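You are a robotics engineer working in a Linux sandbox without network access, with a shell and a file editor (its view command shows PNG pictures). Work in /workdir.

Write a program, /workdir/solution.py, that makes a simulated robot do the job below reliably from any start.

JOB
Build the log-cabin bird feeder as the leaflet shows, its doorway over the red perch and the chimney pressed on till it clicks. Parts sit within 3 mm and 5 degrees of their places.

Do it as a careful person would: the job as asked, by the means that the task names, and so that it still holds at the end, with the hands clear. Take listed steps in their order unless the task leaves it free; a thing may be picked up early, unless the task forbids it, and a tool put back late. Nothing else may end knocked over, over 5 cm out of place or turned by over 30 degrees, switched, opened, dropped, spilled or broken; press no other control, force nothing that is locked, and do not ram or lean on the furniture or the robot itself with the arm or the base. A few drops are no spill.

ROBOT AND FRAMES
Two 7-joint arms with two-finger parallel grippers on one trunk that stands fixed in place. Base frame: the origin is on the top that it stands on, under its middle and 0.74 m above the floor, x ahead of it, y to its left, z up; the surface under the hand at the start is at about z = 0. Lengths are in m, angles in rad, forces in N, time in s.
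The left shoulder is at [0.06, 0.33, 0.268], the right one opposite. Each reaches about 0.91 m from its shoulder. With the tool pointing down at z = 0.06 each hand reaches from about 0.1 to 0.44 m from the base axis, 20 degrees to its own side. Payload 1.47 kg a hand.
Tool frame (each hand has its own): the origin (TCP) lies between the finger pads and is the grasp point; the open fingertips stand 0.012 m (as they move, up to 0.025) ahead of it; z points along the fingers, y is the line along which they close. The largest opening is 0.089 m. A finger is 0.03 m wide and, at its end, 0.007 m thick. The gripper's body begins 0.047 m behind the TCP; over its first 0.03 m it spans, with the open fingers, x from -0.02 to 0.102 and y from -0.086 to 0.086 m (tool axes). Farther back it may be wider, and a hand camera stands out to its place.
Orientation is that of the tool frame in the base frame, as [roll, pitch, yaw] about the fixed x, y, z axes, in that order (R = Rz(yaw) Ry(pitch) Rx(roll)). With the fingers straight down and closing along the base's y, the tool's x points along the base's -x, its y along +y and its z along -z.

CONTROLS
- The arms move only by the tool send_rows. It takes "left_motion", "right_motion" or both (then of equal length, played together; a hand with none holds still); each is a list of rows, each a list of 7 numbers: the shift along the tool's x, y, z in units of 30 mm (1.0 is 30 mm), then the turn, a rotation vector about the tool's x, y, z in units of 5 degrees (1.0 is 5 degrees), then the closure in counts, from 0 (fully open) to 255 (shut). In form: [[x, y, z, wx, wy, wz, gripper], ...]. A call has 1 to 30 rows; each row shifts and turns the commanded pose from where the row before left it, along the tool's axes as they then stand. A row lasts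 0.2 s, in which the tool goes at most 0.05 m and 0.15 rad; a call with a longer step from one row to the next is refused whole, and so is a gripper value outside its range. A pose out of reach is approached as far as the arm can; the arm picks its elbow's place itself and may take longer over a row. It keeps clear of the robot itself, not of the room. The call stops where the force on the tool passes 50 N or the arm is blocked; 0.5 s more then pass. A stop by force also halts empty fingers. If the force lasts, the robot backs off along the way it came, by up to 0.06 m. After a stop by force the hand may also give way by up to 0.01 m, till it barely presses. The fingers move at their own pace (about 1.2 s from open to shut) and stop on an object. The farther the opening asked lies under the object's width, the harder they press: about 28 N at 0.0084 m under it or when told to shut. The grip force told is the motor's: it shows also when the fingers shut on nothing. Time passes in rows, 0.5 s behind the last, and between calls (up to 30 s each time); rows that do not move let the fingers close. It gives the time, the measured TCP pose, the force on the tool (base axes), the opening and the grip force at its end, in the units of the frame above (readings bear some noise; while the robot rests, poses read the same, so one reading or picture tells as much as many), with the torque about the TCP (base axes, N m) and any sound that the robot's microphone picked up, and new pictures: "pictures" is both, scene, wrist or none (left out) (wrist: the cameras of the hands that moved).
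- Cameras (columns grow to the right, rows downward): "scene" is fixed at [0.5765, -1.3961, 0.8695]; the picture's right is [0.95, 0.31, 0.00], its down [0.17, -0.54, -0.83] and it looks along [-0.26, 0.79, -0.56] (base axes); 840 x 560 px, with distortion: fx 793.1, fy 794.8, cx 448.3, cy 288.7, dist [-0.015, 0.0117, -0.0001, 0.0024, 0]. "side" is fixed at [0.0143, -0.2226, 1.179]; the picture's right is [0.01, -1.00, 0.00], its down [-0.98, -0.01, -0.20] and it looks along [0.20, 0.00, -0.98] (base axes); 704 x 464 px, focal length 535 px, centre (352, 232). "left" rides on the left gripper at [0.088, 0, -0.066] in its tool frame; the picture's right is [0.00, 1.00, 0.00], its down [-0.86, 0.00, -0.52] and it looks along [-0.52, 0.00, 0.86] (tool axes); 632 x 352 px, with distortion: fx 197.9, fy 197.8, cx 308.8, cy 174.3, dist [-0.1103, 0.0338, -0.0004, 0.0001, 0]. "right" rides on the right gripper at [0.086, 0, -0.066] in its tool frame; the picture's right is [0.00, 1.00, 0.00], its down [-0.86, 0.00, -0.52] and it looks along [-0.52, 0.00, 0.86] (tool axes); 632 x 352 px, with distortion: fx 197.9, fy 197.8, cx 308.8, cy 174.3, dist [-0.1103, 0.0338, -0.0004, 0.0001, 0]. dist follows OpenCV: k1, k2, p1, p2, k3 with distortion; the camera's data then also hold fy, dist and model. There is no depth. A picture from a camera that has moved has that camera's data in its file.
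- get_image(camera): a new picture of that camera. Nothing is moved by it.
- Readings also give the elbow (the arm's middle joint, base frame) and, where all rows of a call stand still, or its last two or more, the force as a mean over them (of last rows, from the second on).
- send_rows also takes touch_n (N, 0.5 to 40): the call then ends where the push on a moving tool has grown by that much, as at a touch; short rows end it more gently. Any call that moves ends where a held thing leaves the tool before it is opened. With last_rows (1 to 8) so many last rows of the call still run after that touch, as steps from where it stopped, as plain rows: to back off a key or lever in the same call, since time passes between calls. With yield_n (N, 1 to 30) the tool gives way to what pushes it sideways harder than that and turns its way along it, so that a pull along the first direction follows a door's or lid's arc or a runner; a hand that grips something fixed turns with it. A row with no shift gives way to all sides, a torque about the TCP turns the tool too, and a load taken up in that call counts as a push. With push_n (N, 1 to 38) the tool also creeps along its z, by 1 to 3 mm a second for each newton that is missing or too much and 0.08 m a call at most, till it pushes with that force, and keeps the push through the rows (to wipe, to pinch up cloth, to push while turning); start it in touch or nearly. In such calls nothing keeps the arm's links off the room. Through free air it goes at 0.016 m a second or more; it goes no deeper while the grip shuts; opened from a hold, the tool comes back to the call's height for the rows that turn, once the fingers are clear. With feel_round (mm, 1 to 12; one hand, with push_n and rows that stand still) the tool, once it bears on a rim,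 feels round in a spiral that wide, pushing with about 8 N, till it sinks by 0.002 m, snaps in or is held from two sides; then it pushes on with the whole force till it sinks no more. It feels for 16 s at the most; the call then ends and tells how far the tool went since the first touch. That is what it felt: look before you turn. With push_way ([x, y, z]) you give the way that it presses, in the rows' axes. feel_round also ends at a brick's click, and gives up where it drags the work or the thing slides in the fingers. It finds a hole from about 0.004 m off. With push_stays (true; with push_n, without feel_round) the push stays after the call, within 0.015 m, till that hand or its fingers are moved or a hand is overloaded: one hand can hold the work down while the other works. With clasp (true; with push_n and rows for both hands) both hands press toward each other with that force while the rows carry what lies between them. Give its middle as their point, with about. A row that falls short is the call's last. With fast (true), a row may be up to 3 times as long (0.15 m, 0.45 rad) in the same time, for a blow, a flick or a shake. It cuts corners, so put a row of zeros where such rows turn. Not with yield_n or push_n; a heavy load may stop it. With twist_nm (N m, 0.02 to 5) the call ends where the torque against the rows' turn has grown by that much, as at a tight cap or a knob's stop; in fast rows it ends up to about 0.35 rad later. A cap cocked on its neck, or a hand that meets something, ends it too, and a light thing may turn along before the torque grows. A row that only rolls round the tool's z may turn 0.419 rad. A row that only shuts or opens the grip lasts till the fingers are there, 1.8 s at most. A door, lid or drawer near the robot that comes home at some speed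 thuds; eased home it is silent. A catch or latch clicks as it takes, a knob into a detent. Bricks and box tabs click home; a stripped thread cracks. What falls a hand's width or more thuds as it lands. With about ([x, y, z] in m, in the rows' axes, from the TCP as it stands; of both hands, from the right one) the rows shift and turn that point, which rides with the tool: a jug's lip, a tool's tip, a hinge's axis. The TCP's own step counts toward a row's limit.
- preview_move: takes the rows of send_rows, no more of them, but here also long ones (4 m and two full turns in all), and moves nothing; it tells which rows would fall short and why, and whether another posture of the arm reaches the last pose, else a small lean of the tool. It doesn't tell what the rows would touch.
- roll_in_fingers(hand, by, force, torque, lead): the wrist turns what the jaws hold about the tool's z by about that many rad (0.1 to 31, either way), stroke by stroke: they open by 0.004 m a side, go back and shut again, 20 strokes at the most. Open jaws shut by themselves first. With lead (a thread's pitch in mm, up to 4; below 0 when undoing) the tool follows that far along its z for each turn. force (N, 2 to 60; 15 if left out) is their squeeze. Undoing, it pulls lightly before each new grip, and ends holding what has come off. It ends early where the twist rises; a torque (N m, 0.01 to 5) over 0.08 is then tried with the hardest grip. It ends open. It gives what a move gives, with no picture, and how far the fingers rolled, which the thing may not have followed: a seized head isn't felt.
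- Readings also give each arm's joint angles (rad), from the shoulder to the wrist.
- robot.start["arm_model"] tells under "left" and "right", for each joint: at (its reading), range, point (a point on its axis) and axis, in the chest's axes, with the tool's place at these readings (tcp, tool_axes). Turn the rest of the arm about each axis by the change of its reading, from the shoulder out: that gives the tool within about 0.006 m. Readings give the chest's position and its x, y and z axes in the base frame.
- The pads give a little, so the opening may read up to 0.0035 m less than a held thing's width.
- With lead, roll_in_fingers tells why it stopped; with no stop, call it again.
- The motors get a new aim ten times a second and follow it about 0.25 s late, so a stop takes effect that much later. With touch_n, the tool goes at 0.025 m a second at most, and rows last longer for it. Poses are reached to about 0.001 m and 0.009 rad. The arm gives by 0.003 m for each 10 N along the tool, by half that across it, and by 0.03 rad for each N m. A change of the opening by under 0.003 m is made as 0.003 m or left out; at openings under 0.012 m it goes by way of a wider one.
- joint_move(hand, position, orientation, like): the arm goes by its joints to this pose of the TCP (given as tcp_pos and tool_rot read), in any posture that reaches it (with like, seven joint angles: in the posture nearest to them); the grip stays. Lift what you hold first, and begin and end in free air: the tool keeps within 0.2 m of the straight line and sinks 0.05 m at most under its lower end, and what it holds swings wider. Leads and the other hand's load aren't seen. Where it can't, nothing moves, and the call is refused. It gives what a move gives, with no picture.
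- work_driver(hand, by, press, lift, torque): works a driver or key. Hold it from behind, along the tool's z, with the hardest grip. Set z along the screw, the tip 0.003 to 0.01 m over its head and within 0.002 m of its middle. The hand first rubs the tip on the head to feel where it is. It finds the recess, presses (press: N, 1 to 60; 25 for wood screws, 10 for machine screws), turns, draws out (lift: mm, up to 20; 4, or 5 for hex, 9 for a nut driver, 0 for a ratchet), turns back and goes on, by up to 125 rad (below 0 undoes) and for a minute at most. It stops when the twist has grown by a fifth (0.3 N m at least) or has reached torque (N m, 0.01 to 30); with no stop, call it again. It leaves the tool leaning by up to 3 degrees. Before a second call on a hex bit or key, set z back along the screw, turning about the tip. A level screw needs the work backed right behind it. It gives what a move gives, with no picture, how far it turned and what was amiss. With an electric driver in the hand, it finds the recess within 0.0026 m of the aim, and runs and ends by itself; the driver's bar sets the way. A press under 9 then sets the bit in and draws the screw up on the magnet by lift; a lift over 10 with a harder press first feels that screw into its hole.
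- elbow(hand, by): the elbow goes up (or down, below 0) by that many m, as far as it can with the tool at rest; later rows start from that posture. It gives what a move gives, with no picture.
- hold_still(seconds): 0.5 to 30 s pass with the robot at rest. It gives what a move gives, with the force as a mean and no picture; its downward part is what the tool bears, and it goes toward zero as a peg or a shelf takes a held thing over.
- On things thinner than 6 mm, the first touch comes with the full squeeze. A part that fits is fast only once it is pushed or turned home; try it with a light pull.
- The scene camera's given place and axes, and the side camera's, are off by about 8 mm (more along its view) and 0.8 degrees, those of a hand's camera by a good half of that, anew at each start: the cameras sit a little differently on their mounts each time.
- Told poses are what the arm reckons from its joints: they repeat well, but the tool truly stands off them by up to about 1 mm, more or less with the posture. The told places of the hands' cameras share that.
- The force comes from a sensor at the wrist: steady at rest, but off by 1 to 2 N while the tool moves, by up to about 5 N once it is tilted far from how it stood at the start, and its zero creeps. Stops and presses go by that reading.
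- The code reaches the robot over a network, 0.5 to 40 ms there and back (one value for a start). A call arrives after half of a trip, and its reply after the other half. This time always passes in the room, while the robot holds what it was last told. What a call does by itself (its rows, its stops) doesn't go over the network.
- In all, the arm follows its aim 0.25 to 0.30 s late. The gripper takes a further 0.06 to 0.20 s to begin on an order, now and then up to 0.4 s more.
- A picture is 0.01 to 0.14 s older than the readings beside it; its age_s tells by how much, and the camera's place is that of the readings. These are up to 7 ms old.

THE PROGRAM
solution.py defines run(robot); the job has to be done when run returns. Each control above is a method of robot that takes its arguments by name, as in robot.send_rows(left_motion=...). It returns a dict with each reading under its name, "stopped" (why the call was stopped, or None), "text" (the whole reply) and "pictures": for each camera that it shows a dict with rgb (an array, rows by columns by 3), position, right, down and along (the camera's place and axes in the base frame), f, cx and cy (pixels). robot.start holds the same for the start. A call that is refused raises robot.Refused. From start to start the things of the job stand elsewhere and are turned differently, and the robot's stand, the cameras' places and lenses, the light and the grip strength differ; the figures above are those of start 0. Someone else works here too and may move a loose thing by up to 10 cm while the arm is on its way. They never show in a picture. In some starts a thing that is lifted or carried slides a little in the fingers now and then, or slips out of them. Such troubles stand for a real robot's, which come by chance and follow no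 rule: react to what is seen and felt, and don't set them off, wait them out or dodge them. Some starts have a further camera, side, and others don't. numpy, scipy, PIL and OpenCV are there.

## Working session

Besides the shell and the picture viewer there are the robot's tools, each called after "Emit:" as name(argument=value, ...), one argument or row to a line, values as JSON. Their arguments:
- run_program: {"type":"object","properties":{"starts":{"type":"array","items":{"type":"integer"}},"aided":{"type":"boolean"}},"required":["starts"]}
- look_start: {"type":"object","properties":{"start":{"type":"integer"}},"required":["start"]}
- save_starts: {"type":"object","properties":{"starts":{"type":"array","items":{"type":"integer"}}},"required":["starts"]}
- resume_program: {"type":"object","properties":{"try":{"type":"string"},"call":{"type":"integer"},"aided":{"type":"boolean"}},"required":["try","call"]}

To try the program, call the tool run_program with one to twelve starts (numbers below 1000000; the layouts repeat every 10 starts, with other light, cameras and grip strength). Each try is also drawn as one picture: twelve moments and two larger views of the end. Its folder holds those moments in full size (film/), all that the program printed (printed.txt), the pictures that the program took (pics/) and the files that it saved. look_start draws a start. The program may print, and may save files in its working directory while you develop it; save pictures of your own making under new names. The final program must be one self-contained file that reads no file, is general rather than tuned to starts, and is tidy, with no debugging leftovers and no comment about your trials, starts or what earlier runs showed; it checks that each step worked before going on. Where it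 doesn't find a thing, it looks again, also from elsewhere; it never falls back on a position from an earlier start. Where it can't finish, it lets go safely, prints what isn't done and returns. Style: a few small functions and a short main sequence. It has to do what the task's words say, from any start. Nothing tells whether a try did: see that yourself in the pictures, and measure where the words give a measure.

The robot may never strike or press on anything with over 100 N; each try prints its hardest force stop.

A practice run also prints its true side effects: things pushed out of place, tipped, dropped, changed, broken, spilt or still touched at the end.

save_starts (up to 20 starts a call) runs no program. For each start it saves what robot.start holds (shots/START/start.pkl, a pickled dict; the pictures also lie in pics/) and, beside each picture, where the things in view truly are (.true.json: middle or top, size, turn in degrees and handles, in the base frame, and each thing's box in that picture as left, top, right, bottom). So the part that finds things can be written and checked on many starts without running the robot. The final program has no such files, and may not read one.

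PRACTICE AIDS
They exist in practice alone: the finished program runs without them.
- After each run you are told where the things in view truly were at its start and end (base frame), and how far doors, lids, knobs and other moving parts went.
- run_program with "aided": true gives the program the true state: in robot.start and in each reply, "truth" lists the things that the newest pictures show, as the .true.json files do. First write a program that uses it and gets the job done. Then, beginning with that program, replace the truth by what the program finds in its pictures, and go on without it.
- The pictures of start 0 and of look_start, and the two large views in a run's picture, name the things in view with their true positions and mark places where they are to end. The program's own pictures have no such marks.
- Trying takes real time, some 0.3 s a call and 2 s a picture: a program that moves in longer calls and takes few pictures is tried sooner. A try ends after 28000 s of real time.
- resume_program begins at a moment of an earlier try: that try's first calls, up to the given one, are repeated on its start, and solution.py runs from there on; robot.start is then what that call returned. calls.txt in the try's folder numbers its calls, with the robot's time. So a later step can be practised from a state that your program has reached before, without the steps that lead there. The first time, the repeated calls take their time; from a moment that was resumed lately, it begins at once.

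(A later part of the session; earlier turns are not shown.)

```bash
cd /workdir; ls; wc -l dev/*.py; cat dev/build.py; cat dev/arm.py
```

```text
dev
pics
runs
shots
solution.py
start0
v
   181 dev/arm.py
    79 dev/ba.py
    26 dev/ba2.py
    12 dev/ba3.py
    11 dev/build.py
    23 dev/cam.py
    19 dev/comp.py
    26 dev/d1.py
     8 dev/d2.py
    27 dev/d3.py
    16 dev/d4.py
    15 dev/d5.py
    20 dev/d6.py
    11 dev/d7.py
    26 dev/d8.py
    38 dev/dbg.py
    22 dev/e1.py
     4 dev/ed.py
   654 dev/job.py
     8 dev/jt.py
    11 dev/lay.py
    17 dev/leaf.py
    19 dev/load.py
    14 dev/mont.py
    40 dev/p1.py
    12 dev/p2.py
   326 dev/parts.py
    14 dev/puts.py
     4 dev/show.py
    14 dev/st.py
    26 dev/t1.py
    12 dev/t2.py
    36 dev/t3.py
    29 dev/t4.py
    21 dev/t5.py
    20 dev/t6.py
    12 dev/t7.py
    17 dev/t8.py
   141 dev/trace.py
   290 dev/vis.py
    51 dev/xlib.py
  2352 total
import sys,re
dev='final' not in sys.argv
out=[]
for f in ('vis','parts','arm','job'):
    for line in open(f'/workdir/dev/{f}.py'):
        if '# DEV' in line and (not dev or ' import *' in line or 'LOGS' in line): continue
        out.append(line)
s=''.join(out)
if dev: s+=open('/workdir/dev/trace.py').read()+''.join(f'_SAB.update({a})\n' for a in sys.argv[1:])
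open('/workdir/solution.py','w').write(s)
compile(s,'solution.py','exec'); print(len(s.splitlines()),'lines', 'dev' if dev else 'final')
from parts import *  # DEV


# ---------------------------------------------------------------- the arms

OPEN = 0.0888
SHOULDERS, SHOULDER_HEIGHT = {"left": (0.06, 0.33), "right": (0.06, -0.33)}, 0.268
OTHER_SIDE = {"left": "right", "right": "left"}
LONGEST = 0.641  # from the shoulder to the wrist; farther out the elbow may fold the wrong way


class Trouble(Exception):
    """Something that keeps the job from being finished."""


class Dropped(Exception):
    """The load has left the fingers."""


def tool(x, y, z, heading, tilt=0.0, lean=0.0):
    """A tool pose with the fingers down and the camera side toward heading, raised by tilt."""
    return frame((x, y, z), Rotation.from_euler("ZYX", (heading, -tilt, np.pi + lean)).as_rotvec())


def raised(pose, by):
    return flat(0, 0, by) @ pose


def wrapped(angle):
    return (angle + np.pi) % (2 * np.pi) - np.pi


def fingertip(gap):
    """How far the fingertips stand ahead of the TCP."""
    return 0.055 * np.cos(np.arcsin((gap / 2 - 0.009) / 0.055)) - 0.03


def gripper(gap):
    """The fingers, their links and the body, as solids in the tool's frame."""
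    inner, tip = gap / 2, fingertip(gap)
    finger = ((inner, tip), (inner + 0.007, tip), (inner + 0.013, tip - 0.013), (inner + 0.013, tip - 0.04), (inner, tip - 0.04))
    links = ((inner, tip - 0.04), (inner + 0.016, tip - 0.035), (inner + 0.049, tip - 0.062), (0.05, -0.075), (0.014, -0.055))
    jaws = [prism([(side * y, z) for y, z in section], (-0.016, 0.016)) for section in (finger, links) for side in (-1, 1)]
    return *jaws, np.vstack([box((-0.024, 0.024), (-0.04, 0.04), [-0.047]), box((-0.033, 0.033), (-0.05, 0.05), (-0.09, -0.2))])


@lru_cache
def hiding_hand(millimetres):
    """What the hand's own camera can't see through, at that opening."""
    return Shape(*gripper(millimetres / 1000), spacing=1)


@lru_cache
def whole_hand(millimetres):
    """The hand with its camera and wrist, at that opening."""
    side = ((0.073, -0.074), (0.102, -0.06), (0.11, -0.08), (0.085, -0.09))
    camera = np.array([(x, y, z) for x, z in side for y in (-0.022, 0.022)])
    plug, wrist = box((-0.051, -0.03), (-0.016, 0.016), (-0.113, -0.079)), box((-0.05, 0.05), (-0.05, 0.05), (-0.3, -0.16))
    return Shape(*gripper(millimetres / 1000), camera, plug, wrist, spacing=0.006)


def hand(gap):
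    return whole_hand(round(1000 * min(gap, OPEN)))


class Arm:
    def __init__(self, robot, side):
        self.robot, self.side, self.reply = robot, side, robot.start
        self.shoulder = np.array(SHOULDERS[side])
        self.aim, self.closure, self.mount = self.pose, 0, np.eye(4)
        self.heard_snap, self.failed_grips = False, 0
        self.load, self.width = None, 0.0  # the part in the hand, posed in the tool's frame, and its width there

    def read(self, name):
        return self.reply[f"{self.side}_{name}"]

    @property
    def pose(self):
        return frame(self.read("tcp_pos"), Rotation.from_euler("xyz", self.read("tool_rot")).as_rotvec())

    @property
    def gap(self):
        return self.read("finger_gap")

    def angles(self, pose):
        """The arguments of tool() for a pose, with the heading that winds the wrist least."""
        outward = np.arctan2(*(pose[:2, 3] - self.shoulder)[::-1])
        heading = outward + wrapped(yaw_of(pose) - outward)
        return np.array([*pose[:3, 3], heading, np.arcsin(pose[2, 0]), np.arctan2(-pose[2, 1], -pose[2, 2])])

    def stretch(self, pose):
        """How far the wrist is from the shoulder with the tool in that pose."""
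        x, y, z = apply(inv(pose), (*self.shoulder, SHOULDER_HEIGHT))
        return np.hypot(np.hypot(x, y) - 0.076, z + 0.247)

    def eased(self, pose):
        """The pose, drawn toward the shoulder as far as it takes to keep the elbow bent."""
        inward = self.shoulder - pose[:2, 3]
        poses = (flat(*share * inward) @ pose for share in np.arange(0, 1, 0.002))
        return next((near for near in poses if self.stretch(near) <= LONGEST), pose)

    def between(self, start, end, step):
        """Poses at most a step apart along the straight way, the last one at its end."""
        a, b = self.angles(start), self.angles(end)
        count = int(max(norm((b - a)[:3]), np.abs(b - a)[3:].sum() / 3) / step) + 1
        return [tool(*values) for values in np.linspace(a, b, count + 1)[1:]]

    def rows(self, poses, step):
        way = [self.aim]
        for pose in poses:
            way += self.between(way[-1], pose, step)
        way[1:] = map(self.eased, way[1:])
        moves = [inv(a) @ b for a, b in zip(way, way[1:])]
        return [[*map(float, move[:3, 3] / 0.03), *map(float, turn_of(move) / np.radians(5)), self.closure] for move in moves]

    def send(self, rows, **options):
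        SABOTAGE(self, rows, options)  # DEV
        self.reply = self.robot.send_rows(**{f"{self.side}_motion": rows}, **options)
        self.heard_snap |= bool(re.search("heard:.*(snap|click)", self.reply["text"]))
        TRACE("send", self, len(rows), options)  # DEV
        if self.load and (self.gap < self.width - 0.006 or "left the tool" in (self.reply["stopped"] or "")):
            self.aim, self.load = self.pose, None
            raise Dropped

    def move(self, *poses, step=0.04, **options):
        """Goes through the poses; tells whether it got to the last one."""
        rows = self.rows(poses, step)
        for first in range(0, len(rows), 30):
            self.send(rows[first:first + 30], **options)
            if self.reply["stopped"]:
                self.aim = self.pose
                return False
        off = inv(poses[-1]) @ self.pose
        TRACE("off", self, off)  # DEV
        arrived = norm(off[:3, 3]) < 0.004 and norm(turn_of(off)) < 0.04
        self.aim = poses[-1] @ frame(0.4 * off[:3, 3], 0.4 * turn_of(off)) if arrived else self.pose
        return arrived

    def creep(self, pose, force=4):
        """Goes gently up or down to a pose; tells how far above it a touch ended that."""
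        if not self.move(pose, step=0.005, touch_n=force):
            self.aim = raised(pose, self.pose[2, 3] - pose[2, 3])
        return self.pose[2, 3] - pose[2, 3]

    def reaches(self, *poses):
        wrist = norm(apply(poses[-1], (0, 0, -0.247))[:2] - self.shoulder)
        winding = wrapped(yaw_of(poses[-1]) - np.arctan2(*(poses[-1][:2, 3] - self.shoulder)[::-1]))
        rows = self.rows(poses, 0.2)
        if wrist < 0.19 or max(map(self.stretch, poses[-2:])) > LONGEST or abs(winding) > 2.8 or len(rows) > 30:
            return False
        verdict = self.robot.preview_move(**{f"{self.side}_motion": rows})["text"]
        TRACE("preview", self.angles(poses[-1]).round(3), verdict)  # DEV
        return "fall short" not in verdict

    @property
    def cramped(self):
        """Whether the elbow or the wrist has folded over, or the arm is wound far round."""
        joints = self.read("joint angles")
        return joints[3] < 0.4 or joints[5] < 0 or abs(joints[4]) > 1.6 or abs(joints[2]) > 1.8

    def unwind(self, pose):
        """Goes by the joints to a pose in free air, in a posture like the one at the start."""
        with suppress(self.robot.Refused):
            self.reply = self.robot.joint_move(hand=self.side, position=pose[:3, 3].tolist(),
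                                               orientation=Rotation.from_matrix(pose[:3, :3]).as_euler("xyz").tolist(),
                                               like=list(self.robot.start[f"{self.side}_joint angles"]))
            self.aim = self.pose
            TRACE("send", self, 0, "UNWIND " + str(self.read("joint angles")))  # DEV

    def set_gap(self, gap):
        self.load = None
        self.closure = int(round(255 * (1 - min(gap, OPEN) / OPEN)))
        self.send([[0] * 6 + [self.closure]])

    def look(self, parts=()):
        """A picture from the hand's camera, in which the hand and these parts may hide things."""
        reply = self.robot.get_image(camera=self.side)
        blockers = [(hiding_hand(round(1000 * self.gap)), self.pose, 0.003)]
        TRACE("look", self, parts, reply)  # DEV
        blockers += [(part.kind.shape, part.pose, 0.002) for part in parts]
        return View(reply["pictures"][self.side], self.mount, blockers)
```

```bash
cd /workdir; cat dev/parts.py
```

```text
from vis import *  # DEV


# ---------------------------------------------------------------- the kit
# A part's frame lies under its middle, with x along its length.
# The floor's frame lies on the table between the pegs, with x away from the perch.

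PLATE_TOP, COURSE, PEG_TOP = 0.016, 0.02, 0.135
PEG_X, PEG_Y = 0.05, 0.07
GABLE_APEX, RIDGE_TOP, STUD_TOP, CHIMNEY_TOP = 0.0698, 0.0796, 0.0943, 0.04


@dataclass(eq=False)
class Kind:
    name: str
    shape: Shape
    patches: list            # (points, tint, weight): where it shows which colours from above, and where it must not
    period: float            # the turn about the upright after which it looks the same; 0 if round
    tints: tuple = ()        # all its colours
    width: float = 0.0       # between the fingers
    grasps: tuple = ()       # of the standing part: (shift along it, height of the TCP, tilt), the best first
    core: float = 0.0        # the height in it at which it is pinched when it doesn't stand
    flips: bool = False      # whether it is the same upside down

    def tipped(self, pose):
        """The angle by which it is off upright in a pose."""
        return np.arccos(np.clip(abs(pose[2, 2]) if self.flips else pose[2, 2], -1, 1))


@dataclass(eq=False)
class Part:
    kind: Kind
    pose: np.ndarray

    @property
    def points(self):
        return apply(self.pose, self.kind.shape.points)

    @property
    def place(self):
        return self.pose[:2, 3]

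    @property
    def stands(self):
        """Whether it stands upright on the table."""
        return self.kind.tipped(self.pose) < 0.2 and abs(self.pose[2, 3]) < 0.004

    def distance(self, points):
        return self.kind.shape.distance(apply(inv(self.pose), points))

    def overlaps(self, other):
        return other.distance(np.vstack([self.points, apply(self.pose, (0, 0, self.kind.core))])).min() < -0.003


def spread(limit, count):
    return np.linspace(-limit, limit, count)


def disc(x, radius, z):
    return round_body(x, 0, (radius, z - 0.0002), (radius, z + 0.0002))


def rim(radius, z):
    return round_body(0, 0, (radius, z))


def any_tilt(height):
    return tuple((0, height, tilt) for tilt in (0, -0.25, 0.25, -0.5, 0.5))


def log_kind(name, half, hole, tint, grasps):
    section = [(side * y, z) for side in (-1, 1) for y, z in ((0.0072, 0), (0.012, 0.005), (0.012, 0.015), (0.0072, COURSE))]
    shape = Shape(prism(section, (-half, half)), *(disc(x, 0.0045, z) for x in (-hole, hole) for z in (0, COURSE)))
    top = box([*spread(hole - 0.012, 8), -half + 0.005, half - 0.005], (-0.005, 0.005), [COURSE])
    sides = box(spread(half, 6), (-0.02, 0.02), [0.01])
    ends = box((-half - 0.01, half + 0.01), spread(0.005, 3), [0.01])
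    patches = [(top, tint, 1), (np.vstack([sides, ends]), tint, -1)]
    return Kind(name, shape, patches, np.pi, (tint,), 0.024, grasps, core=0.01, flips=True)


def block_kind():
    shape = Shape(round_body(0, 0, (0.0134, 0), (0.0134, COURSE)), disc(0, 0.0049, 0), disc(0, 0.0049, COURSE))
    patches = [(rim(0.01, COURSE), "red", 1), (rim(0.027, 0.01), "red", -1)]
    return Kind("door block", shape, patches, 0, ("red",), 0.027, any_tilt(0.034), core=0.01, flips=True)


def cup_kind():
    shape = Shape(round_body(0, 0, (0.0245, 0), (0.0238, 0.04)))
    patches = [(np.vstack([rim(0.008, 0.04), rim(0.019, 0.04)]), "seeds", 1), (rim(0.034, 0.04), "seeds", -0.7)]
    return Kind("seed cup", shape, patches, 0, ("metal",), 0.05, any_tilt(0.034), core=0.02)


def chimney_kind():
    top = CHIMNEY_TOP
    shape = Shape(round_body(0, 0, (0.0138, 0), (0.0138, 0.0343)), round_body(0, 0, (0.0171, 0.0343), (0.0171, top)),
                  disc(0, 0.0098, top))
    patches = [(rim(0.0135, top), "white", 1), (rim(0.003, top), "white", -0.7), (rim(0.03, 0.03), "white", -0.7)]
    return Kind("chimney", shape, patches, 0, ("red", "brown", "white"), 0.033, any_tilt(0.038), core=0.02)


def gable_kind():
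    outline = ((-0.0744, 0), (0.0744, 0), (-0.0744, 0.0206), (0.0744, 0.0206), (0, GABLE_APEX))
    shape = Shape(np.array([(x, y, z) for x, z in outline for y in (-0.0098, 0.0098)]))
    top = np.array([(x, y, GABLE_APEX - 0.003 - 0.65 * abs(x)) for x in spread(0.069, 9) for y in (-0.006, 0.006)])
    foot = box(spread(0.069, 5), (-0.006, 0.006), [0.003])
    ends = box((-0.088, 0.088), spread(0.006, 3), [0.015])
    patches = [(np.vstack([top, foot]), "red", 1), (ends, "red", -0.5)]
    return Kind("gable", shape, patches, np.pi, ("red",), 0.02, ((0, 0.066, 0),), core=0.045)


def roof_kind():
    length = (-0.1045, 0.1045)
    panels = [prism([(side * 0.0918, 0.0075), (side * 0.0875, 0), (0, 0.068), (0, 0.06)], length) for side in (-1, 1)]
    shape = Shape(*panels, box(length, (-0.0154, 0.0154), (0.055, RIDGE_TOP)), round_body(0, 0, (0.004, RIDGE_TOP), (0.004, STUD_TOP)))
    tiles = np.array([(x, y, 0.068 - 0.66 * abs(y)) for x in spread(0.095, 5) for y in (-0.08, -0.045, 0.045, 0.08)])
    ridge = box(spread(0.098, 8), (-0.008, 0.008), [RIDGE_TOP])
    patches = [(tiles, "green", 0.6), (ridge, "brown", 0.4), (ridge, "green", -0.5)]
    return Kind("roof", shape, patches, np.pi, ("green", "brown"), 0.032, ((0, 0.089, 0),), core=0.071)


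def floor_kind():
    pegs = [round_body(x, y, (0.0041, 0.0145), (0.0041, 0.1255), (0.0024, 0.1344))
            for x in (-PEG_X, PEG_X) for y in (-PEG_Y, PEG_Y)]
    shape = Shape(box((-0.1, 0.074), (-0.1092, 0.1092), (0, 0.0143)), box((-0.0992, -0.0896), (-0.1097, 0.1097), (0.0143, 0.0251)),
                  *pegs, round_body(0, 0, (0.0314, 0.0143), (0.0314, 0.0207)), disc(0, 0.027, 0.0207), spacing=0.006)
    plate = box((-0.075, -0.04, 0.04, 0.068), spread(0.103, 5), [PLATE_TOP])
    perch = box([-0.095], spread(0.103, 9), [0.025])
    return Kind("floor", shape, [(plate, "beige", 0.5), (perch, "red", 0.5)], 2 * np.pi)


FLOOR, BLOCK, CUP, CHIMNEY, GABLE, ROOF = floor_kind(), block_kind(), cup_kind(), chimney_kind(), gable_kind(), roof_kind()
LONG_LOG = log_kind("long log", 0.095, PEG_Y, "orange", ((0.038, 0.03, 0.2), (0, 0.028, 0), (0.03, 0.033, -0.4)))
SHORT_LOG = log_kind("short log", 0.075, PEG_X, "brown",
                     ((0, 0.028, 0), (0.005, 0.031, -0.2), (0.01, 0.033, -0.4), (0.04, 0.033, -0.4)))
LOOSE_KINDS = (CUP, LONG_LOG, SHORT_LOG, BLOCK, GABLE, ROOF, CHIMNEY)


def turned_alike(kind, pose):
    """The poses in which a part stands just the same."""
    return [pose @ flat(0, 0, 0, yaw) for yaw in np.arange(0, 2 * np.pi - 0.01, kind.period or np.pi / 8)]


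# ---------------------------------------------------------------- finding parts that stand on the table

SURE, GONE = 1.45, 1.0  # ratings


def sliding(shift, turn):
    """Spreads for a fit that keeps a thing level."""
    return shift, shift, 0, 0, 0, turn


def colour_scores(view, kind, places):
    """How well the picture's colours suit the part standing at each place (x, y, yaw)."""
    x, y, yaw = np.asarray(places).T[..., None]
    total = 0
    for points, tint, weight in kind.patches:
        u, v, z = points.T
        world = np.stack([x + u * np.cos(yaw) - v * np.sin(yaw), y + u * np.sin(yaw) + v * np.cos(yaw), z + 0 * x], -1)
        total = total + weight * view.likeness(tint, world).mean(1)
    return total


def rated(view, kind, guess):
    """The standing part as fitted near a guess, after a rating up to 2 of how well its edges and colours agree."""
    part = Part(kind, fit([view], kind.shape, guess, sliding(0.01, 0.1 * bool(kind.period))))
    colour = colour_scores(view, kind, [(*part.place, yaw_of(part.pose))])[0]
    LOGS.append((kind.name, part.pose, support([view], kind.shape, part.pose)[0], colour))  # DEV
    return support([view], kind.shape, part.pose)[0] + colour + 0.1 * (kind is CUP), part


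def candidates(view, kind, middle, radius):
    """The places within a radius where the colours suit the part, the best first."""
    points, tint, _ = kind.patches[0]
    large = kind in (FLOOR, ROOF)
    steps = np.arange(-radius, radius, 0.008 if large else 0.004)
    spots = box(middle[0] + steps, middle[1] + steps, [0])
    spots = spots[(spots[:, 0] > -0.03) & (spots[:, 0] < 0.7) & (spots[:, 1] > -0.9) & (spots[:, 1] < 0.42)]
    probe = rim(norm(points[:, :2], axis=1).min(), points[:, 2].max())
    spots = spots[view.likeness(tint, spots[:, None] + probe[::2]).mean(1) > 0.25]
    places = box(np.arange(len(spots)), [0], np.arange(0, kind.period + 1e-3, 0.07)).reshape(-1, 3)
    places[:, :2] = spots[places[:, 0].astype(int), :2]
    scores = np.concatenate([colour_scores(view, kind, chunk) for chunk in np.array_split(places, len(places) // 20000 + 1)])
    while len(scores) and scores.max() > 0.5:
        best = places[scores.argmax()]
        yield flat(best[0], best[1], 0, best[2])
        scores[norm(places[:, :2] - best[:2], axis=1) < (0.1 if large else 0.018)] = 0


def best_apart(ratings):
    """Of (rating, part) pairs, the parts that overlap no better one, the best first."""
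    kept = []
    for _, part in sorted(ratings, key=lambda entry: -entry[0]):
        if not any(part.overlaps(other) for other in kept):
            kept.append(part)
    return kept


def in_view(view, part):
    return view.shows(part.points).mean() > 0.75


def find(view, kinds, middle, radius):
    """The parts of those kinds that stand on the table around a place and are in full view."""
    ratings = [rated(view, kind, guess) for kind in kinds for guess in islice(candidates(view, kind, middle, radius), 12)]
    return best_apart((rating, part) for rating, part in ratings if rating > SURE and in_view(view, part))


def seen_again(view, part):
    """A known part as it stands now: None if it is gone, and as it was if the view can't tell."""
    if norm(part.place - view.pose[:2, 3]) > 0.2 or not part.stands or not in_view(view, part):
        return part
    rating, now = rated(view, part.kind, part.pose)
    return now if rating > SURE else part if rating > GONE else None


# ---------------------------------------------------------------- finding parts that have fallen

VOXEL, VOXELS = 0.005, (80, 80, 50)


def colour_volume(views, kind, known, corner, over_table):
    """How well each voxel suits the part's colours, where the part could rest; known parts count against."""
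    spots = corner + VOXEL * np.indices(VOXELS).reshape(3, -1).T
    likes = np.array([view.likeness(kind.tints, spots) for view in views])
    hopeful = np.flatnonzero((likes.sum(0) > 1.2) & over_table(spots))
    shown = np.array([view.shows(spots[hopeful]) for view in views])
    nearest = np.min([part.distance(spots[hopeful]) for part in known], axis=0)
    upheld = np.minimum(nearest, spots[hopeful, 2]) < min(0.1, 1.2 * np.ptp(kind.shape.points, axis=0).max())
    volume = np.zeros(len(spots))
    volume[hopeful] = np.where(nearest < 0.002, -0.5, upheld * ((likes[:, hopeful] * shown).sum(0) / (shown.sum(0) + 0.3)) ** 2)
    return gaussian_filter(volume.reshape(VOXELS), 0.5)


def fallen_guesses(kind, volume, corner, count=3000):
    """Poses, turned any way, in which the part best fills the voxels of its colour; the best first."""
    def filled(places, turns):
        points = places[:, None] + body @ turns.inv().as_matrix()
        return map_coordinates(volume, np.moveaxis(points - corner, -1, 0) / VOXEL, order=1, cval=-0.5).mean(1), points

    centre, random = kind.shape.points.mean(0), np.random.default_rng(0)
    body = random.permutation(kind.shape.points - 0.002 * (kind.shape.face_a + kind.shape.face_b) - centre)[:60]
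    odds = volume.ravel().clip(0.001) ** 3
    places = corner + VOXEL * np.transpose(np.unravel_index(random.choice(odds.size, count, p=odds / odds.sum()), VOXELS))
    turns = random.normal(size=(count, 4))
    scores = np.full(count, -1.0)
    for size in np.geomspace(1, 0.05, 70):
        new_places = places + size * random.normal(0, 0.015, (count, 3))
        new_turns = Rotation.from_rotvec(size * random.normal(0, 0.4, (count, 3))) * Rotation.from_quat(turns)
        new_scores, _ = filled(new_places, new_turns)
        better = new_scores > scores
        places[better], turns[better], scores[better] = new_places[better], new_turns.as_quat()[better], new_scores[better]
    _, points = filled(places, Rotation.from_quat(turns))
    while scores.max() > 0.1:
        best = scores.argmax()
        yield frame(places[best], Rotation.from_quat(turns[best]).as_rotvec()) @ frame(-centre)
        scores[norm(places - places[best], axis=1) < 0.03] *= 0.97
        scores[norm(points - points[best], axis=2).max(1) < 0.012] = 0


def top_score(views, part):
    """How well the part's top has its colour, in the views that show it."""
    points, tint, _ = part.kind.patches[0]
    likes = [0.5]
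    for view in views:
        hidden = part.kind.shape.hides(apply(inv(part.pose), view.pose[:3, 3]), points + (0, 0, 0.004), 0)
        world = apply(part.pose, points)
        likes.extend(view.likeness(tint, world)[view.shows(world) & ~hidden])
    return np.mean(likes)


def contrast(views, part):
    """How much more the part's colours show just inside its outline than just outside."""
    shape, gains = part.kind.shape, [0]
    for view in views:
        eye = apply(inv(part.pose), view.pose[:3, 3])
        chosen = shape.visible_edges(eye)
        outward = np.cross(shape.along[chosen], eye - shape.points[chosen])
        outward *= 0.004 / norm(outward, axis=1)[:, None]
        for step in (outward, -outward):
            outer, inner = shape.points[chosen] + step, shape.points[chosen] - step
            beyond = ~shape.hides(eye, eye + 2 * (outer - eye), 0) & view.shows(apply(part.pose, outer))
            inside, outside = (view.likeness(part.kind.tints, apply(part.pose, points[beyond])) for points in (inner, outer))
            gains.extend(inside - outside)
    return np.mean(gains)


def fit_freely(views, kind, guess):
    """The part fitted near a guess in any attitude; if it proves to stand on the table, exactly upright."""
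    pose = fit(views, kind.shape, guess, (0.005,) * 3 + (0.3,) * 3, axes=guess @ flat(0, 0, kind.core))
    part = Part(kind, pose @ frame((0, 0, COURSE), (np.pi, 0, 0)) if kind.flips and pose[2, 2] < 0 else pose)
    if part.stands:
        part.pose = fit(views, kind.shape, flat(*part.place, 0, yaw_of(part.pose)), sliding(0.005, 0.05))
    return part


def rests(part, known):
    """Whether a part lies on the table or on known parts, and in none of them."""
    lowest = part.points[:, 2].min()
    touches = lowest < 0.005 or any(other.distance(part.points).min() < 0.005 for other in known)
    return touches and lowest > -0.004 and not any(part.overlaps(other) for other in known)


def find_fallen(views, kind, known, middle, over_table):
    """The parts of a kind, other than known ones, that stand or lie around a place in any way."""
    def ratings(guesses, least):
        for part in (fit_freely(views, kind, guess) for guess in guesses):
            share, count = support(views, kind.shape, part.pose)
            if count > 40 and rests(part, known) and over_table(part.points).all():
                rating = share + 0.3 * contrast(views, part)
                LOGS.append((part, rating, share, count, top_score(views, part)))  # DEV
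                if rating > least:
                    yield rating + 0.2 * top_score(views, part), part

    corner, core = np.append(middle - VOXEL * VOXELS[0] / 2, 0), flat(0, 0, kind.core)
    guesses = [guess for view in views for guess in islice(candidates(view, kind, middle, 0.2), 8) if rests(Part(kind, guess), known)]
    guesses += islice(fallen_guesses(kind, colour_volume(views, kind, known, corner, over_table), corner), 40)
    changes = [core @ frame(turn=(roll, 0, 0)) @ inv(core) for roll in np.arange(1, 8) * np.pi / 4]
    changes += [flat(shift, 0) for shift in spread(0.024, 7)]
    for least in (0.4, 0.4, 0.74):
        found = best_apart(ratings(guesses, least))
        guesses = [part.pose @ change for part in found[:3] for change in changes]
    return found
LOGS = []  # DEV
def TRACE(*a): pass  # DEV LOGS
def SABOTAGE(*a): pass  # DEV LOGS
```

```bash
cd /workdir; sed -n 1,340p dev/job.py
```

```text
from arm import *  # DEV


# ---------------------------------------------------------------- the bench

PARKED = {"left": tool(0.3, 0.2, 0.28, -np.pi / 2), "right": tool(0.12, -0.7, 0.28, -np.pi / 2)}
ROBOT_BODY = Shape(round_body(0, 0, (0.047, 0), (0.047, 0.07)), box((-0.1, 0.07), (-0.03, 0.03), (0.06, 0.11)),
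                   *(round_body(x, y, (0.065, 0), (0.065, 0.3)) for x, y in SHOULDERS.values()), spacing=0.02)
CELLS = box(np.arange(-0.2, 0.8, 0.01), np.arange(-1.0, 0.6, 0.01), [0])
HANDY_HEADING = -0.4
GRASP_ROOM, RELEASE_ROOM = 0.012, 0.008


def clearance(shape, pose, others):
    """About how near a shape comes to the others, each a (shape, pose); below zero where they meet."""
    nearest = 0.1
    for other, place in others:
        if norm(place[:2, 3] - pose[:2, 3]) < 0.4 or other is ROBOT_BODY:
            between = inv(place) @ pose
            nearest = min(nearest, other.distance(apply(between, shape.points)).min(),
                          shape.distance(apply(inv(between), other.points)).min())
    return nearest


class Bench:
    """The arms, and what is known about the things on the table."""

    def __init__(self, robot):
        self.arms = {side: Arm(robot, side) for side in SHOULDERS}
        self.floor, self.loose, self.seated = None, [], []  # seated parts are posed in the floor's frame
        self.lost = None                                    # where a part was last, if it has to be found again
        self.clear = np.zeros(len(CELLS), bool)             # the cells seen to be table, with at most known parts on it

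    @property
    def building(self):
        if self.floor is None:
            return []
        return [Part(FLOOR, self.floor)] + [Part(part.kind, self.floor @ part.pose) for part in self.seated]

    def empty(self, seats):
        return [seat for seat in seats if not any(part.pose is seat for part in self.seated)]

    def spare(self, kind):
        return [part for part in self.loose if part.kind is kind]

    def obstacles(self, but=None):
        parts = [part for part in self.loose + self.building if part is not but]
        return [(ROBOT_BODY, np.eye(4))] + [(part.kind.shape, part.pose) for part in parts]

    def table_room(self, points):
        """How far each point lies inside the stretch seen to be table or known parts; below zero outside it."""
        clear = self.clear.reshape(100, 160)
        row, column = np.rint((points - CELLS[0])[:, :2] / 0.01).astype(int).T
        return 0.01 * (distance_transform_edt(clear) - distance_transform_edt(~clear))[row.clip(0, 99), column.clip(0, 159)]

    def unknown(self, points):
        """The share of the points that lie over or next to anything but table and known parts."""
        return (self.table_room(points) < 0.021).sum() / max(len(points), 1)

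    def awkwardness(self, pose, gap, but=None):
        """How poorly a pose suits the hand: for want of room there and on the way up, or for its heading."""
        points = apply(pose, hand(gap).points)
        if points[:, 2].min() < 0:
            return np.inf
        room = min(clearance(hand(gap), raised(pose, by), self.obstacles(but)) for by in (0, 0.02))
        if room < -0.002:
            return np.inf
        unknown = self.unknown(points[points[:, 2] < 0.14])
        return 100 * max(0, 0.005 - room) + 3 * unknown + 0.05 * abs(wrapped(yaw_of(pose) - HANDY_HEADING))

    def above(self, arm, pose, room=0.02):
        """The pose over this one in which the hand and its load pass over everything."""
        top = max([PEG_TOP] + [part.points[:, 2].max() for part in self.building + self.loose])
        points = np.vstack([hand(arm.gap).points, arm.load.points]) if arm.load else hand(0.03).points
        return raised(pose, max(0, top + room - apply(pose, points)[:, 2].min()))

    def way(self, arm, pose):
        """Poses that lead up, over everything and wide of the robot's body, and down to a pose."""
        start, end = self.above(arm, arm.aim), self.above(arm, pose)
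        across = [self.above(arm, step) for step in arm.between(start, end, 0.075)]
        for step, post in product(across, (*SHOULDERS.values(), (0, 0))):
            keep = min(0.26, *(norm(last[:2, 3] - post) + norm(last[:2, 3] - step[:2, 3]) / 2 for last in (start, end)))
            step[:2, 3] = post + (step[:2, 3] - post) * max(1, keep / norm(step[:2, 3] - post))
        return [start, *across, pose]

    def travel(self, arm, pose):
        return arm.move(*self.way(arm, pose))

    def easiest(self, arm, options):
        """Of options that begin with a cost and a tool pose, the cheapest in reach."""
        usable = sorted((option for option in options if option[0] < np.inf), key=lambda option: option[0])
        return next((option for option in usable if arm.reaches(*self.way(arm, option[1]))), None)

    def straighten(self, arm):
        """Gets an empty arm out of a cramped posture, high over its parking place."""
        if arm.cramped:
            TRACE("cramped", arm.read("joint angles"))  # DEV
            home = raised(PARKED[arm.side], 0.07)
            self.travel(arm, home)
            arm.move(raised(arm.aim, home[2, 3] - arm.aim[2, 3]))
            arm.unwind(home)

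    def park(self, arm):
        """Takes an arm out of the other one's way; tells whether it is there."""
        for _ in range(3):
            if norm(arm.pose[:3, 3] - PARKED[arm.side][:3, 3]) < 0.03 or self.travel(arm, PARKED[arm.side]):
                return True
            self.straighten(arm)
        return False

    def use(self, side):
        if not self.park(self.arms[OTHER_SIDE[side]]):
            raise Trouble(f"the {OTHER_SIDE[side]} arm can't be moved out of the way")
        return self.arms[side]

    def note(self, view, kinds=LOOSE_KINDS, middle=None, radius=0.36):
        """Brings the list of loose parts up to date with a view."""
        middle = view.pose[:2, 3] if middle is None else middle
        fixed = self.building + [part for part in self.loose if not part.stands]
        seen = [part for part in find(view, kinds, middle, radius) if not any(part.overlaps(other) for other in fixed)]
        others = [seen_again(view, old) for old in self.loose if not any(old.overlaps(new) for new in seen)]
        self.loose = seen + [part for part in others if part]
        self.clear |= view.likeness("table", CELLS) > 0.7
        for part in seen + self.building[:1]:
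            self.clear |= part.distance(CELLS + (0, 0, 0.01)) < 0.04
        TRACE("seen", seen, self.loose)  # DEV


# ---------------------------------------------------------------- looking

LOOKOUTS = {
    "left": [tool(x, y, 0.28, -np.pi / 2, 0.3) for x, y in ((0.27, 0.2), (0.27, 0.05), (0.3, -0.15), (0.38, 0.25), (0.2, -0.05))],
    "right": [tool(x, y, 0.28, -np.pi / 2, 0.2) for x, y in ((0.29, -0.62), (0.29, -0.47), (0.3, -0.25), (0.15, -0.65), (0.4, -0.68))],
}
ROUND_THE_FLOOR = [tool(x, y, 0.19, heading, tilt) for x, y, heading, tilt in (
    (-0.04, -0.035, -np.pi / 2, 0.2), (0.05, -0.035, -np.pi / 2, 0.2), (0, -0.07, 0, 0), (0, 0.07, 0, 0), (0, 0.02, 1.27, 0.1))]
SEARCH_SPOTS = box((0.17, 0.42), np.arange(-0.75, 0.3, 0.25), [0])[:, :2]


def find_floor(bench):
    arm = bench.use("left")
    for lookout in LOOKOUTS["left"][2:] + LOOKOUTS["left"][:2]:
        bench.travel(arm, lookout)
        view = arm.look()
        for guess in islice(candidates(view, FLOOR, view.pose[:2, 3], 0.36), 4):
            pose = fit([view], FLOOR.shape, guess, sliding(0.01, 0.1), sweep=4)
            TRACE("first", pose, support([view], FLOOR.shape, pose))  # DEV
            if support([view], FLOOR.shape, pose)[0] > 0.3:
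                bench.floor = pose
                return
    raise Trouble("the feeder's floor was not found")


def calibrate(bench, arm):
    """Measures the floor's pose and the hand camera's mount from views all round."""
    for _ in range(2):
        views = []
        for pose in ROUND_THE_FLOOR:
            bench.travel(arm, flat(*bench.floor[:2, 3]) @ pose)
            views.append(arm.look())
        arm.mount, bench.floor = fit_mount(views, FLOOR.shape, bench.floor)
        TRACE("mount", arm, bench.floor, support(views, FLOOR.shape, bench.floor))  # DEV
        if support(views, FLOOR.shape, bench.floor)[0] > 0.55:
            return
    raise Trouble("the feeder's floor could not be measured")


def survey(bench, arm, needs):
    """Looks over the arm's side of the table till it knows of as many parts of each kind as it needs."""
    for count, lookout in enumerate(LOOKOUTS[arm.side]):
        bench.travel(arm, lookout)
        bench.note(arm.look(bench.building))
        if count and all(len(bench.spare(kind)) >= needs.count(kind) for kind in needs):
            return


def measure_building(bench, views):
    """Follows the building, which stands loose and may have been shifted."""
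    solids = [apply(part.pose, solid) for part in bench.seated for solid in part.kind.shape.solids]
    shape = Shape(*FLOOR.shape.solids, *solids, spacing=0.006)
    if support(views, shape, bench.floor)[1] < 100:
        return
    shifts = sorted(box(spread(0.09, 7), spread(0.09, 7), (-0.2, 0, 0.2)), key=lambda shift: norm(shift * (1, 1, 0.1)))
    for x, y, yaw in shifts:
        guess = bench.floor @ flat(x, y, 0, yaw)
        fits = fit(views, shape, guess, sliding(0.003, 0.02)), fit(views, shape, guess, sliding(0.02, 0.2), sweep=14)
        shares = [support(views, shape, pose)[0] + bonus for pose, bonus in zip(fits, (0.03, 0))]
        TRACE("floor", inv(bench.floor) @ fits[np.argmax(shares)], (max(shares), np.argmax(shares)))  # DEV
        if max(shares) > 0.5:
            bench.floor = fits[np.argmax(shares)]
            return
    raise Trouble("the building can't be made out any more")


def measure_load(arm, view):
    """Measures how the load lies in the fingers, where it may have slid."""
    shape, guess = arm.load.kind.shape, arm.pose @ arm.load.pose
    still = fit([view], shape, guess, (0.001, 0.001, 0.0003, 0.005, 0.01, 0.01), sweep=0, axes=arm.pose)
    slid = fit([view], shape, guess, (0.006, 0.001, 0.005, 0.02, 0.08, 0.02), sweep=10, axes=arm.pose)
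    TRACE("wide", arm.load.kind, inv(guess) @ slid, support([view], shape, slid))  # DEV
    TRACE("hold", arm.load.kind, inv(guess) @ still, support([view], shape, still), still)  # DEV
    pose = slid if support([view], shape, slid)[0] > support([view], shape, still)[0] + 0.15 else still
    if pose is slid: TRACE("SLID")  # DEV
    arm.load.pose = inv(arm.pose) @ pose
    view.blockers.append((shape, pose, 0.002))


def sits(bench, part, seat):
    """Whether a part, as seen, is in a seat."""
    place = bench.floor @ seat
    askew = abs(np.sin(yaw_of(part.pose) - yaw_of(place))) if part.kind.period else 0
    return norm(part.pose[:3, 3] - place[:3, 3]) < 0.004 and part.kind.tipped(part.pose) < 0.15 and askew < 0.06


def look_around(bench, arm, middle):
    """Views of a place from the sides that the arm can get to."""
    outward, views = np.arctan2(*(middle - arm.shoulder)[::-1]), []
    for heading in outward + np.array((-2.3, -0.8, 0.8, 2.3)):
        bench.straighten(arm)
        poses = [flat(*middle, 0, heading) @ tool(shift, 0, 0.25, 0, tilt) for shift, tilt in ((0.05, 0), (0, 0.2), (0.1, -0.2))]
        pose = bench.easiest(arm, [(0, bench.above(arm, pose, 0.03)) for pose in poses])
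        if pose and bench.travel(arm, pose[1]):
            views.append(arm.look())
    return views


def search_around(bench, arm, kind, middle):
    """The parts of a kind around a place that aren't known yet, however they lie."""
    views = look_around(bench, arm, middle)
    if len(views) < 2:
        return []
    if norm(middle - bench.floor[:2, 3]) < 0.25:
        measure_building(bench, views)
    for view in views:
        view.blockers += [(part.kind.shape, part.pose, 0.001) for part in bench.building]
        bench.note(view, [other for other in LOOSE_KINDS if other is not kind], middle, 0.2)
    for view in views:
        view.blockers += [(part.kind.shape, part.pose, 0.001) for part in bench.loose]
    TRACE("search", kind, middle, len(views), bench)  # DEV
    found = find_fallen(views, kind, bench.building + bench.loose, middle, lambda points: bench.table_room(points) > -0.04)
    for part in found: TRACE("found", kind, part.pose, kind.tipped(part.pose), support(views, kind.shape, part.pose))  # DEV
    return found


def search(bench, arm, kind, seats):
    """Finds a part again: first around where it was last, then all over the table."""
    for middle in (bench.lost, *sorted(SEARCH_SPOTS, key=lambda spot: norm(spot - bench.lost))):
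        found = search_around(bench, arm, kind, middle)
        if found and not found[0].stands and norm(found[0].place - middle) > 0.08:
            found = search_around(bench, arm, kind, found[0].place) or found
        wanted = sum(len(bench.empty(places)) for other, _, places in STEPS if other is kind) - len(bench.spare(kind))
        for part in found[:max(wanted, 1)]:
            seat = next((seat for seat in bench.empty(seats) if sits(bench, part, seat)), None)
            if seat is None:
                bench.loose.append(part)
            else:
                bench.seated.append(Part(kind, seat))
        if found:
            break
    if bench.empty(seats) and not bench.spare(kind) and not found:
        raise Trouble(f"no {kind.name} was found")
    bench.lost = None


# ---------------------------------------------------------------- picking up

ROLLING_GAP, DRAGGING_GAP = 0.04, 0.014
PINCH_TILTS = (0, -0.25, 0.25, -0.45, 0.5, 0.8, 1.1)
ATTITUDES = np.array([tool(0, 0, 0, 0, tilt) for tilt in np.arange(-0.5, 1.11, 0.05)])


def easiest_seat(bench, arm, load, width, seats):
    """The (cost, tool pose, seat, seat turned to suit) that is easiest to get to with a load; None if none is."""
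    poses = [(bench.floor @ turned @ inv(load.pose), seat, turned) for seat in seats for turned in turned_alike(load.kind, seat)]
    return bench.easiest(arm, [(bench.awkwardness(pose, width + RELEASE_ROOM), pose, *rest) for pose, *rest in poses])


def usual_grasp(bench, arm, kind, seats):
    """The (part, tool pose) for taking a standing part; one that also suits a seat, if there is any."""
    fallback = None
    for shift, height, tilt in kind.grasps:
        grasp = tool(shift, 0, height, 0, tilt)
        poses = [(turned @ grasp, part) for part in bench.spare(kind) if part.stands
                 for turned in turned_alike(kind, part.pose)]
        best = bench.easiest(arm, [(bench.awkwardness(pose, kind.width + GRASP_ROOM) + norm(part.place - bench.floor[:2, 3]), pose, part)
                                   for pose, part in poses])
        if best and easiest_seat(bench, arm, Part(kind, inv(grasp)), kind.width, seats):
            return best[2], best[1]
        fallback = fallback or (best and (best[2], best[1]))
    return fallback


def best_attitude(load, width):
    """The (cost, tool pose over the origin) that sets a load down most nearly upright and with the least fall."""
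    points = np.vstack([hand(width + RELEASE_ROOM).points, load.points])
    heights = -(ATTITUDES[:, 2, :3] @ points.T).min(1)
    cores = ATTITUDES[:, 2, :3] @ apply(load.pose, (0, 0, load.kind.core)) + heights
    costs = [load.kind.tipped(attitude @ load.pose) for attitude in ATTITUDES] + 40 * cores * (load.kind not in (GABLE, ROOF))
    return costs.min(), raised(ATTITUDES[costs.argmin()], heights[costs.argmin()])


def pinches(part):
    """The (tool pose, width) of each way to pinch a part across its length, or across its axis if it is round."""
    kind = part.kind
    axis = part.pose[:3, 0 if kind.period else 2]
    headings = np.arctan2(axis[1], axis[0]) + np.arange(0, 2 * np.pi, np.pi if abs(axis[2]) < 0.9 else np.pi / 8)
    shifts = spread(0.06, 7) if kind in (LONG_LOG, SHORT_LOG) else (0,)
    for shift, heading, tilt, depth in product(shifts, headings, PINCH_TILTS, (0.006, 0.001)):
        pose = tool(*apply(part.pose, (shift, 0, kind.core)), heading, tilt)
        x, y, z = apply(inv(pose), part.points).T
        between = y[(np.abs(x) < 0.016) & (z < depth)]
        width = np.ptp(between)
        if width < OPEN - GRASP_ROOM:
            yield pose @ frame((0.007 * np.sin(tilt), between.min() + width / 2, depth - fingertip(width))), width, \
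                0.2 * abs(tilt) + 2 * abs(shift) + 30 * (0.006 - depth)


def hover(bench, arm, pose, gap):
    """Brings the hand over a pose, with the fingers that far apart."""
    bench.travel(arm, bench.above(arm, pose))
    arm.set_gap(gap)


def seen_in_fingers(bench, arm, part):
    """The pose of a part that has just been gripped; None if its ends aren't where they were."""
    view, shape = arm.look(bench.building), part.kind.shape
    pose = fit([view], shape, part.pose, sliding(0.003, 0.03) if part.stands else (0.003,) * 3 + (0.05,) * 3)
    TRACE("near", part.kind, inv(part.pose) @ pose, support([view], shape.crosswise(), pose), pose)  # DEV
    if part.stands and part.kind.period and support([view], shape.crosswise(), pose)[0] < 0.5 - 0.1 * arm.failed_grips:
        return None
    return pose


def grip(bench, arm, part, pose, width):
    """Takes a part from above with the tool in that pose; tells whether the fingers then hold it."""
    TRACE("grip", part, arm.angles(pose).round(3), width)  # DEV
    arm.move(raised(pose, 0.07 if part.stands else 0.1))
    bench.loose.remove(part)
    if arm.creep(pose) < 0.003:
        arm.set_gap(0)
```

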